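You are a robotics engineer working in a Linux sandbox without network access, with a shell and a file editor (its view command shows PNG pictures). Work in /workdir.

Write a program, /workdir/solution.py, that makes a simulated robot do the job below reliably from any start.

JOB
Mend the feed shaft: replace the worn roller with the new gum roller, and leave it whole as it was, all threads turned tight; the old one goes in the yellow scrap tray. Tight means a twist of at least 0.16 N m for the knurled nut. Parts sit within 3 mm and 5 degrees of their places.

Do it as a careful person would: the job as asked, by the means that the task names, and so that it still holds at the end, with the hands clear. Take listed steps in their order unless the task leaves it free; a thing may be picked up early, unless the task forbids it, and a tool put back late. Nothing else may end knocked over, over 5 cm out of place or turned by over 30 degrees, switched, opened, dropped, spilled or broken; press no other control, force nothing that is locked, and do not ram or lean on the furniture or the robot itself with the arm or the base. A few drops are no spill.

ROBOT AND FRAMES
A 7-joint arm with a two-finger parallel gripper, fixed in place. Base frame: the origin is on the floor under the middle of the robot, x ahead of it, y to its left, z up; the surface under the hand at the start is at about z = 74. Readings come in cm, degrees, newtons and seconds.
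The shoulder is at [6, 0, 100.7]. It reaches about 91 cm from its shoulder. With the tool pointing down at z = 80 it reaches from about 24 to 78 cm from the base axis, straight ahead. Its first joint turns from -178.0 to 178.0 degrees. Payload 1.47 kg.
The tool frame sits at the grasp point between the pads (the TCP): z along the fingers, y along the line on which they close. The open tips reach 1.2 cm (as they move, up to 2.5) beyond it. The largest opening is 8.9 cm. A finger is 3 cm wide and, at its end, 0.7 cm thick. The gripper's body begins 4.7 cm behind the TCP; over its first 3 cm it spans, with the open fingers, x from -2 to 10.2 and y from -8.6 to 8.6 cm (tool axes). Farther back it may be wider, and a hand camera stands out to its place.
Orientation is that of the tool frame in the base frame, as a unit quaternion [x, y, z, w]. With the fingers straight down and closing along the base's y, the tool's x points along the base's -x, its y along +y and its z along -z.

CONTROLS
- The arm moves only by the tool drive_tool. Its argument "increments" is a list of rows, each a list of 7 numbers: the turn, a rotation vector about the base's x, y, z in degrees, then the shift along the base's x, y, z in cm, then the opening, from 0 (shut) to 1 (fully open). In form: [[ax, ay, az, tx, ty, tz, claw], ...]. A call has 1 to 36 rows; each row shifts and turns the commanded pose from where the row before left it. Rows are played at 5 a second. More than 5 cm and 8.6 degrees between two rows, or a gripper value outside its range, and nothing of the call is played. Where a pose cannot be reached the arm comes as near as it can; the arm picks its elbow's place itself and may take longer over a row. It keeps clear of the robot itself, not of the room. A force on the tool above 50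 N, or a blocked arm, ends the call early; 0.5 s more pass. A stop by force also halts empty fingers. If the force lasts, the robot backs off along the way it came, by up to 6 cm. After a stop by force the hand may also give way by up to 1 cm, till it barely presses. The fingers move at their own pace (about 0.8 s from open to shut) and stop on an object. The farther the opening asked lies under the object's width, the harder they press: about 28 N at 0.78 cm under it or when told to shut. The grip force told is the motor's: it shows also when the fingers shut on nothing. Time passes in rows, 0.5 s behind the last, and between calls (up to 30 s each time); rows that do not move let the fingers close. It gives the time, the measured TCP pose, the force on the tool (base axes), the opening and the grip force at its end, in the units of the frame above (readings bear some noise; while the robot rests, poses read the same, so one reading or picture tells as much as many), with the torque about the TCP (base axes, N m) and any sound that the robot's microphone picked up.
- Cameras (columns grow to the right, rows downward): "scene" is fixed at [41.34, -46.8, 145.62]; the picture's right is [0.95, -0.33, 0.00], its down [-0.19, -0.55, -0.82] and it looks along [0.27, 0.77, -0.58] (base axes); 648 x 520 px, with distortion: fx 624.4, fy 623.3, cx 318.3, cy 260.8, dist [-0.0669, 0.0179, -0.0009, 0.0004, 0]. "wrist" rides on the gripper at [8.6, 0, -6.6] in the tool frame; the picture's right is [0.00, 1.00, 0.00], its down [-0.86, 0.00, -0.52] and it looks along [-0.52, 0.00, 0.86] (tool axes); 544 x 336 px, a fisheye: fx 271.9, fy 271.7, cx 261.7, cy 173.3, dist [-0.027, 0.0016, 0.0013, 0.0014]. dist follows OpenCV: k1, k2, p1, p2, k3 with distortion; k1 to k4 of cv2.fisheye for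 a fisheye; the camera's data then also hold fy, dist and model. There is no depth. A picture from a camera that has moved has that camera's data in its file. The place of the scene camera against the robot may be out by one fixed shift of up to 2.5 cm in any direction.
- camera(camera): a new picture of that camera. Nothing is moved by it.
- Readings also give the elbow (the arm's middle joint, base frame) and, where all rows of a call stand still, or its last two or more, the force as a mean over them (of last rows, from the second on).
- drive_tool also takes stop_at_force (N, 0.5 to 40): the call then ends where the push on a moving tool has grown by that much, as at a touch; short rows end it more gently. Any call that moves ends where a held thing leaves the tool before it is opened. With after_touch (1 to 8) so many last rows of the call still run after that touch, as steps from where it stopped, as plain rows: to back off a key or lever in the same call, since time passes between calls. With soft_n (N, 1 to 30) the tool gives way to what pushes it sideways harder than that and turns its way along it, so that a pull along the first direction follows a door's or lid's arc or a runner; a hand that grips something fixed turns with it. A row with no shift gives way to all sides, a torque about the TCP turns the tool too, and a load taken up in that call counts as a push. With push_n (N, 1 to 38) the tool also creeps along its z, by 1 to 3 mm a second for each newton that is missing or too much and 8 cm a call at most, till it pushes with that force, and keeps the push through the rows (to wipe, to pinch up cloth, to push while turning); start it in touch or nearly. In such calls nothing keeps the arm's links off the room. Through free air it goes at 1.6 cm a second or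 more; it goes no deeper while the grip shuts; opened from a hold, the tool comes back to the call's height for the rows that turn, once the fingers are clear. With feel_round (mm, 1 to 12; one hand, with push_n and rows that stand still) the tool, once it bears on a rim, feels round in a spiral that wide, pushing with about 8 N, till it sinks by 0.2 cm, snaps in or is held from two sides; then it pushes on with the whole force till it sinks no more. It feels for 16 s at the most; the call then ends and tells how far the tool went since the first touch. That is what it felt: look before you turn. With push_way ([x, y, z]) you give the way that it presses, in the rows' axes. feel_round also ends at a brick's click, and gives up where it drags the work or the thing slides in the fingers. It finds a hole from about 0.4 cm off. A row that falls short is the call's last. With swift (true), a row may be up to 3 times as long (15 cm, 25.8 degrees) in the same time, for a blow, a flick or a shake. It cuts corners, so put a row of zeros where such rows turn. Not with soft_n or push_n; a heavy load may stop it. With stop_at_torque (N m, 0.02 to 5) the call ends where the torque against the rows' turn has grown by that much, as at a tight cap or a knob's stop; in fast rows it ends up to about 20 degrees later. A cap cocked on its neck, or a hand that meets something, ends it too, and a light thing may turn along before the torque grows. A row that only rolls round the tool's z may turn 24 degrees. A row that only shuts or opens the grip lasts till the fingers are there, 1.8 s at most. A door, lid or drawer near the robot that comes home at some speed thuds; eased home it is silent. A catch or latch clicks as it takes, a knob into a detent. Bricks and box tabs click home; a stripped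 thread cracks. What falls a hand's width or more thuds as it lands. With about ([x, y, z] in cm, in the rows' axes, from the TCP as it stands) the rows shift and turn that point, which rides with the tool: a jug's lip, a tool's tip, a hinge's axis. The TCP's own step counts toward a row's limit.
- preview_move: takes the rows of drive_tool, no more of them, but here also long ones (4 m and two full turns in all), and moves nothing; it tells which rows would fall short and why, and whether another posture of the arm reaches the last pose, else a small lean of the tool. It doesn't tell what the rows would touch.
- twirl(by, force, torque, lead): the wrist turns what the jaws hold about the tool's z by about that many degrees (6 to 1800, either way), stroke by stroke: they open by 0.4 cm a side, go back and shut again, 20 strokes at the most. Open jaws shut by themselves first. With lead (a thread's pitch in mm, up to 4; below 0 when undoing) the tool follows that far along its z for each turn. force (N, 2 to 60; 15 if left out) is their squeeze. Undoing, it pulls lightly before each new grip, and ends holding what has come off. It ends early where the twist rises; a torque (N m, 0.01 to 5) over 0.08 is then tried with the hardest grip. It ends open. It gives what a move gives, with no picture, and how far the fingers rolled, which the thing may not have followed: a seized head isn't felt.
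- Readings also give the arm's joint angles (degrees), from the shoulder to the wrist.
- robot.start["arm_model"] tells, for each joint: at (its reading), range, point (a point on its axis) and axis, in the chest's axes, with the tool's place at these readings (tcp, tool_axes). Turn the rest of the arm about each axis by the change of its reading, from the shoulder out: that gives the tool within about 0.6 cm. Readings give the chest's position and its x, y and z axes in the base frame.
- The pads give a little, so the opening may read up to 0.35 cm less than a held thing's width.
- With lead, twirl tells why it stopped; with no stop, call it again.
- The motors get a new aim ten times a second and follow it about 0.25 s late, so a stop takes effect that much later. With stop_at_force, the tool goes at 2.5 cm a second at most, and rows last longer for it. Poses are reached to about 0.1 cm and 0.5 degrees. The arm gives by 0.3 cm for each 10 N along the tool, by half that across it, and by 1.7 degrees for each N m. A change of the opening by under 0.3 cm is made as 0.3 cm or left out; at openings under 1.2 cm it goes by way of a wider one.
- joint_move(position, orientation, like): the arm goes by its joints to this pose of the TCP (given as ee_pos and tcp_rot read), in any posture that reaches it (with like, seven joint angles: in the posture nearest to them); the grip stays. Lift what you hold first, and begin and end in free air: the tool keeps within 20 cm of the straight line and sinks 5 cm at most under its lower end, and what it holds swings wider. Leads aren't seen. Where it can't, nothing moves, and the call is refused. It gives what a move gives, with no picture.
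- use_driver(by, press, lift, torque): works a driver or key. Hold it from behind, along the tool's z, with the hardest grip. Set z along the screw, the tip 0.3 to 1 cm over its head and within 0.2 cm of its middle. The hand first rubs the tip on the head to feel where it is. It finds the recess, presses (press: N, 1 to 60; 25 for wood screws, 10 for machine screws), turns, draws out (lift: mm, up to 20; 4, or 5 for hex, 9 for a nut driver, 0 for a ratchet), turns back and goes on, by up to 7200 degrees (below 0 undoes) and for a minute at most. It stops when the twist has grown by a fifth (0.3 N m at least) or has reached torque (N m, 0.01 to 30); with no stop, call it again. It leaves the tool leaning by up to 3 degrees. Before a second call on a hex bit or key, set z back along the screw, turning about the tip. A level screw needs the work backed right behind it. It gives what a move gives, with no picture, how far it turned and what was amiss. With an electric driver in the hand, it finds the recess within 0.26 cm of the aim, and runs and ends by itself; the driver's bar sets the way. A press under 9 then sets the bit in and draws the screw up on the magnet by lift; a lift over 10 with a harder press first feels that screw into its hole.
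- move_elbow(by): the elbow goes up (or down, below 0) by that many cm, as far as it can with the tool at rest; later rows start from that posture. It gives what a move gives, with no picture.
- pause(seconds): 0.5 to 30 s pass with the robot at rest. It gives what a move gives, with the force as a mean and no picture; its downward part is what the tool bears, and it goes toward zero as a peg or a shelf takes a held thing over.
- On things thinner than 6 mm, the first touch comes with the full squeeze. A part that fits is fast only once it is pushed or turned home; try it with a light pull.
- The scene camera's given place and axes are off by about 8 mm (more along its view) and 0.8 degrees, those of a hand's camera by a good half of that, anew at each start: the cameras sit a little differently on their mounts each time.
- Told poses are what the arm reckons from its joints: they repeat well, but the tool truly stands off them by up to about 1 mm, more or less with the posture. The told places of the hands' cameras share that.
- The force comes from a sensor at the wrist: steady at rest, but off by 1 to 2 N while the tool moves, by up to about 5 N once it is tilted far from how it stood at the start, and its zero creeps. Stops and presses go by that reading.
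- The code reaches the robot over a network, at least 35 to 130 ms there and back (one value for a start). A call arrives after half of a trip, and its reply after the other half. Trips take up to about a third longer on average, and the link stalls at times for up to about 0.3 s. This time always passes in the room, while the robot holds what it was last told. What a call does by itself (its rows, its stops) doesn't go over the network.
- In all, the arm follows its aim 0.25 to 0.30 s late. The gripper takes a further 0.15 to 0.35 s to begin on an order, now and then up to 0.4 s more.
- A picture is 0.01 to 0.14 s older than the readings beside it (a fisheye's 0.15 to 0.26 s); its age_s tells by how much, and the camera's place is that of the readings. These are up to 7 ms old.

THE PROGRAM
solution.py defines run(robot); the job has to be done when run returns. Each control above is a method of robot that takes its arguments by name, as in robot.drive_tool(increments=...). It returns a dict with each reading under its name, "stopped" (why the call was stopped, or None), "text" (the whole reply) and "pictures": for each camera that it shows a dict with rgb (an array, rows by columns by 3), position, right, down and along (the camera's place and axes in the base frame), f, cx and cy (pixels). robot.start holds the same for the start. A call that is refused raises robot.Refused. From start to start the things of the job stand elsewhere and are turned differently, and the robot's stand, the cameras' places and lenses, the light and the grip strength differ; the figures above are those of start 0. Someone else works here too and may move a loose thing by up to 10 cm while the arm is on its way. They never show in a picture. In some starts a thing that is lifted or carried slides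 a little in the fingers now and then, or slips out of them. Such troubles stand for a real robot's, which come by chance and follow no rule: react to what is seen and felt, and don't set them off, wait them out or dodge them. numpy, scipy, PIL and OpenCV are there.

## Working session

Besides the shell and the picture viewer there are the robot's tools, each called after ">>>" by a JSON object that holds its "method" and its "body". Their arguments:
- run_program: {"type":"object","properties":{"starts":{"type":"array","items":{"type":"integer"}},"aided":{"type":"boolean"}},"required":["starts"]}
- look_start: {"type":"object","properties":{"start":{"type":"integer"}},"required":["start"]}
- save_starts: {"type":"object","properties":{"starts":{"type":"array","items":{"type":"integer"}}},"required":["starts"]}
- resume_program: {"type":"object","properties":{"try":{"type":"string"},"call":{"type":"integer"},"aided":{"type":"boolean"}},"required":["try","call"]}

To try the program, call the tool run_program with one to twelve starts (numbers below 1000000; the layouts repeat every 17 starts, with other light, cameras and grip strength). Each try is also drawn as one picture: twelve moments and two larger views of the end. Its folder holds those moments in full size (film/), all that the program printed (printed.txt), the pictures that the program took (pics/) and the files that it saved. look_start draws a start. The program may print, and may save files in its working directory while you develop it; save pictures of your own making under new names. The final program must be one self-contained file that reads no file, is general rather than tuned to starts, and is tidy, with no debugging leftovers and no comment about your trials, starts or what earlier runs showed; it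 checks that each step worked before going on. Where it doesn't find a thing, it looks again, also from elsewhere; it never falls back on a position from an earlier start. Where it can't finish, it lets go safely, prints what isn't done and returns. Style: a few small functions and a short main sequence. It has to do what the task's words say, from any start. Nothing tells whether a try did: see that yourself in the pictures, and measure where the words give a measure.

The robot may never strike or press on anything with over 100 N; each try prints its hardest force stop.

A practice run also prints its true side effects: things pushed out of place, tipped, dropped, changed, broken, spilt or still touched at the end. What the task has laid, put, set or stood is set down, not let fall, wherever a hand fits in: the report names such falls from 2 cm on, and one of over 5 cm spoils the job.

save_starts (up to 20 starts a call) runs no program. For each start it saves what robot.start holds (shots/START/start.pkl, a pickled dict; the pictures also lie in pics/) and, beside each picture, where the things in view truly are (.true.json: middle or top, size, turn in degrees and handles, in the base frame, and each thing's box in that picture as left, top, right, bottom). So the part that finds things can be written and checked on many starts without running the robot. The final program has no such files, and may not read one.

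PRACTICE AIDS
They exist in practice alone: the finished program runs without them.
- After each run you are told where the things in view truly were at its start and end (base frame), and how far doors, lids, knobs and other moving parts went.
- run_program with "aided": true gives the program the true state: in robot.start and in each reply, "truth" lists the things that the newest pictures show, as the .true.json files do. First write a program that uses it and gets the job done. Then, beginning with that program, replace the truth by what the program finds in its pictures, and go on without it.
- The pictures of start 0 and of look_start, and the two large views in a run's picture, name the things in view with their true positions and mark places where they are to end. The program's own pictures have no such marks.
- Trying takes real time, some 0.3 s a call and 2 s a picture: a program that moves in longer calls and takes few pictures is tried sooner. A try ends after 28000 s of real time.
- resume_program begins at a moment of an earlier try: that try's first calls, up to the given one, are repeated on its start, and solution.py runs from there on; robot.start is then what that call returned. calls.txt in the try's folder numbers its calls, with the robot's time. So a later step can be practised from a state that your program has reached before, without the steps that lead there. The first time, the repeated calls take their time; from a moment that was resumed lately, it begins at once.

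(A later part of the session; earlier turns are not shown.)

View /workdir/pics/m3.png

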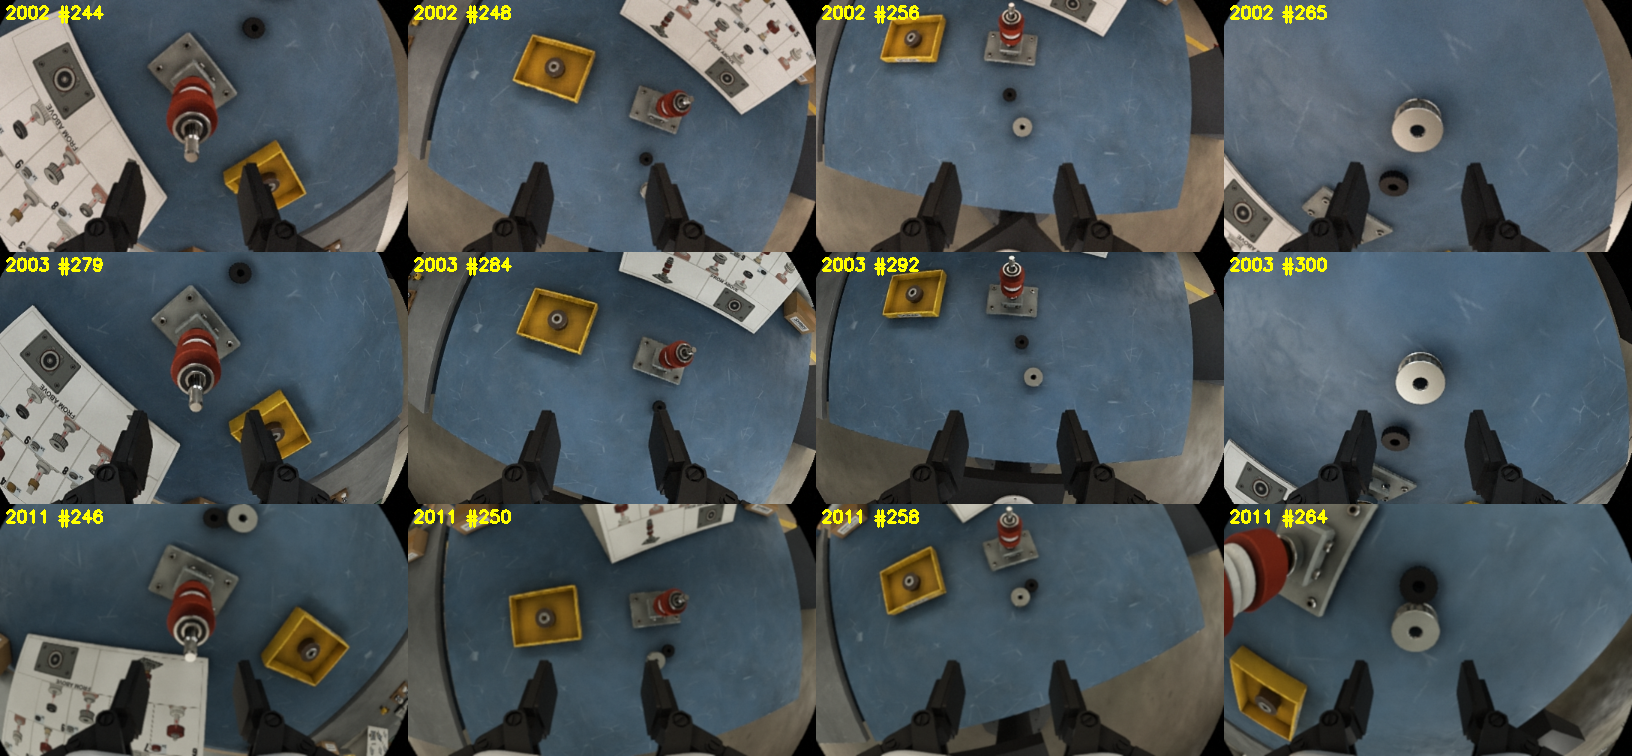

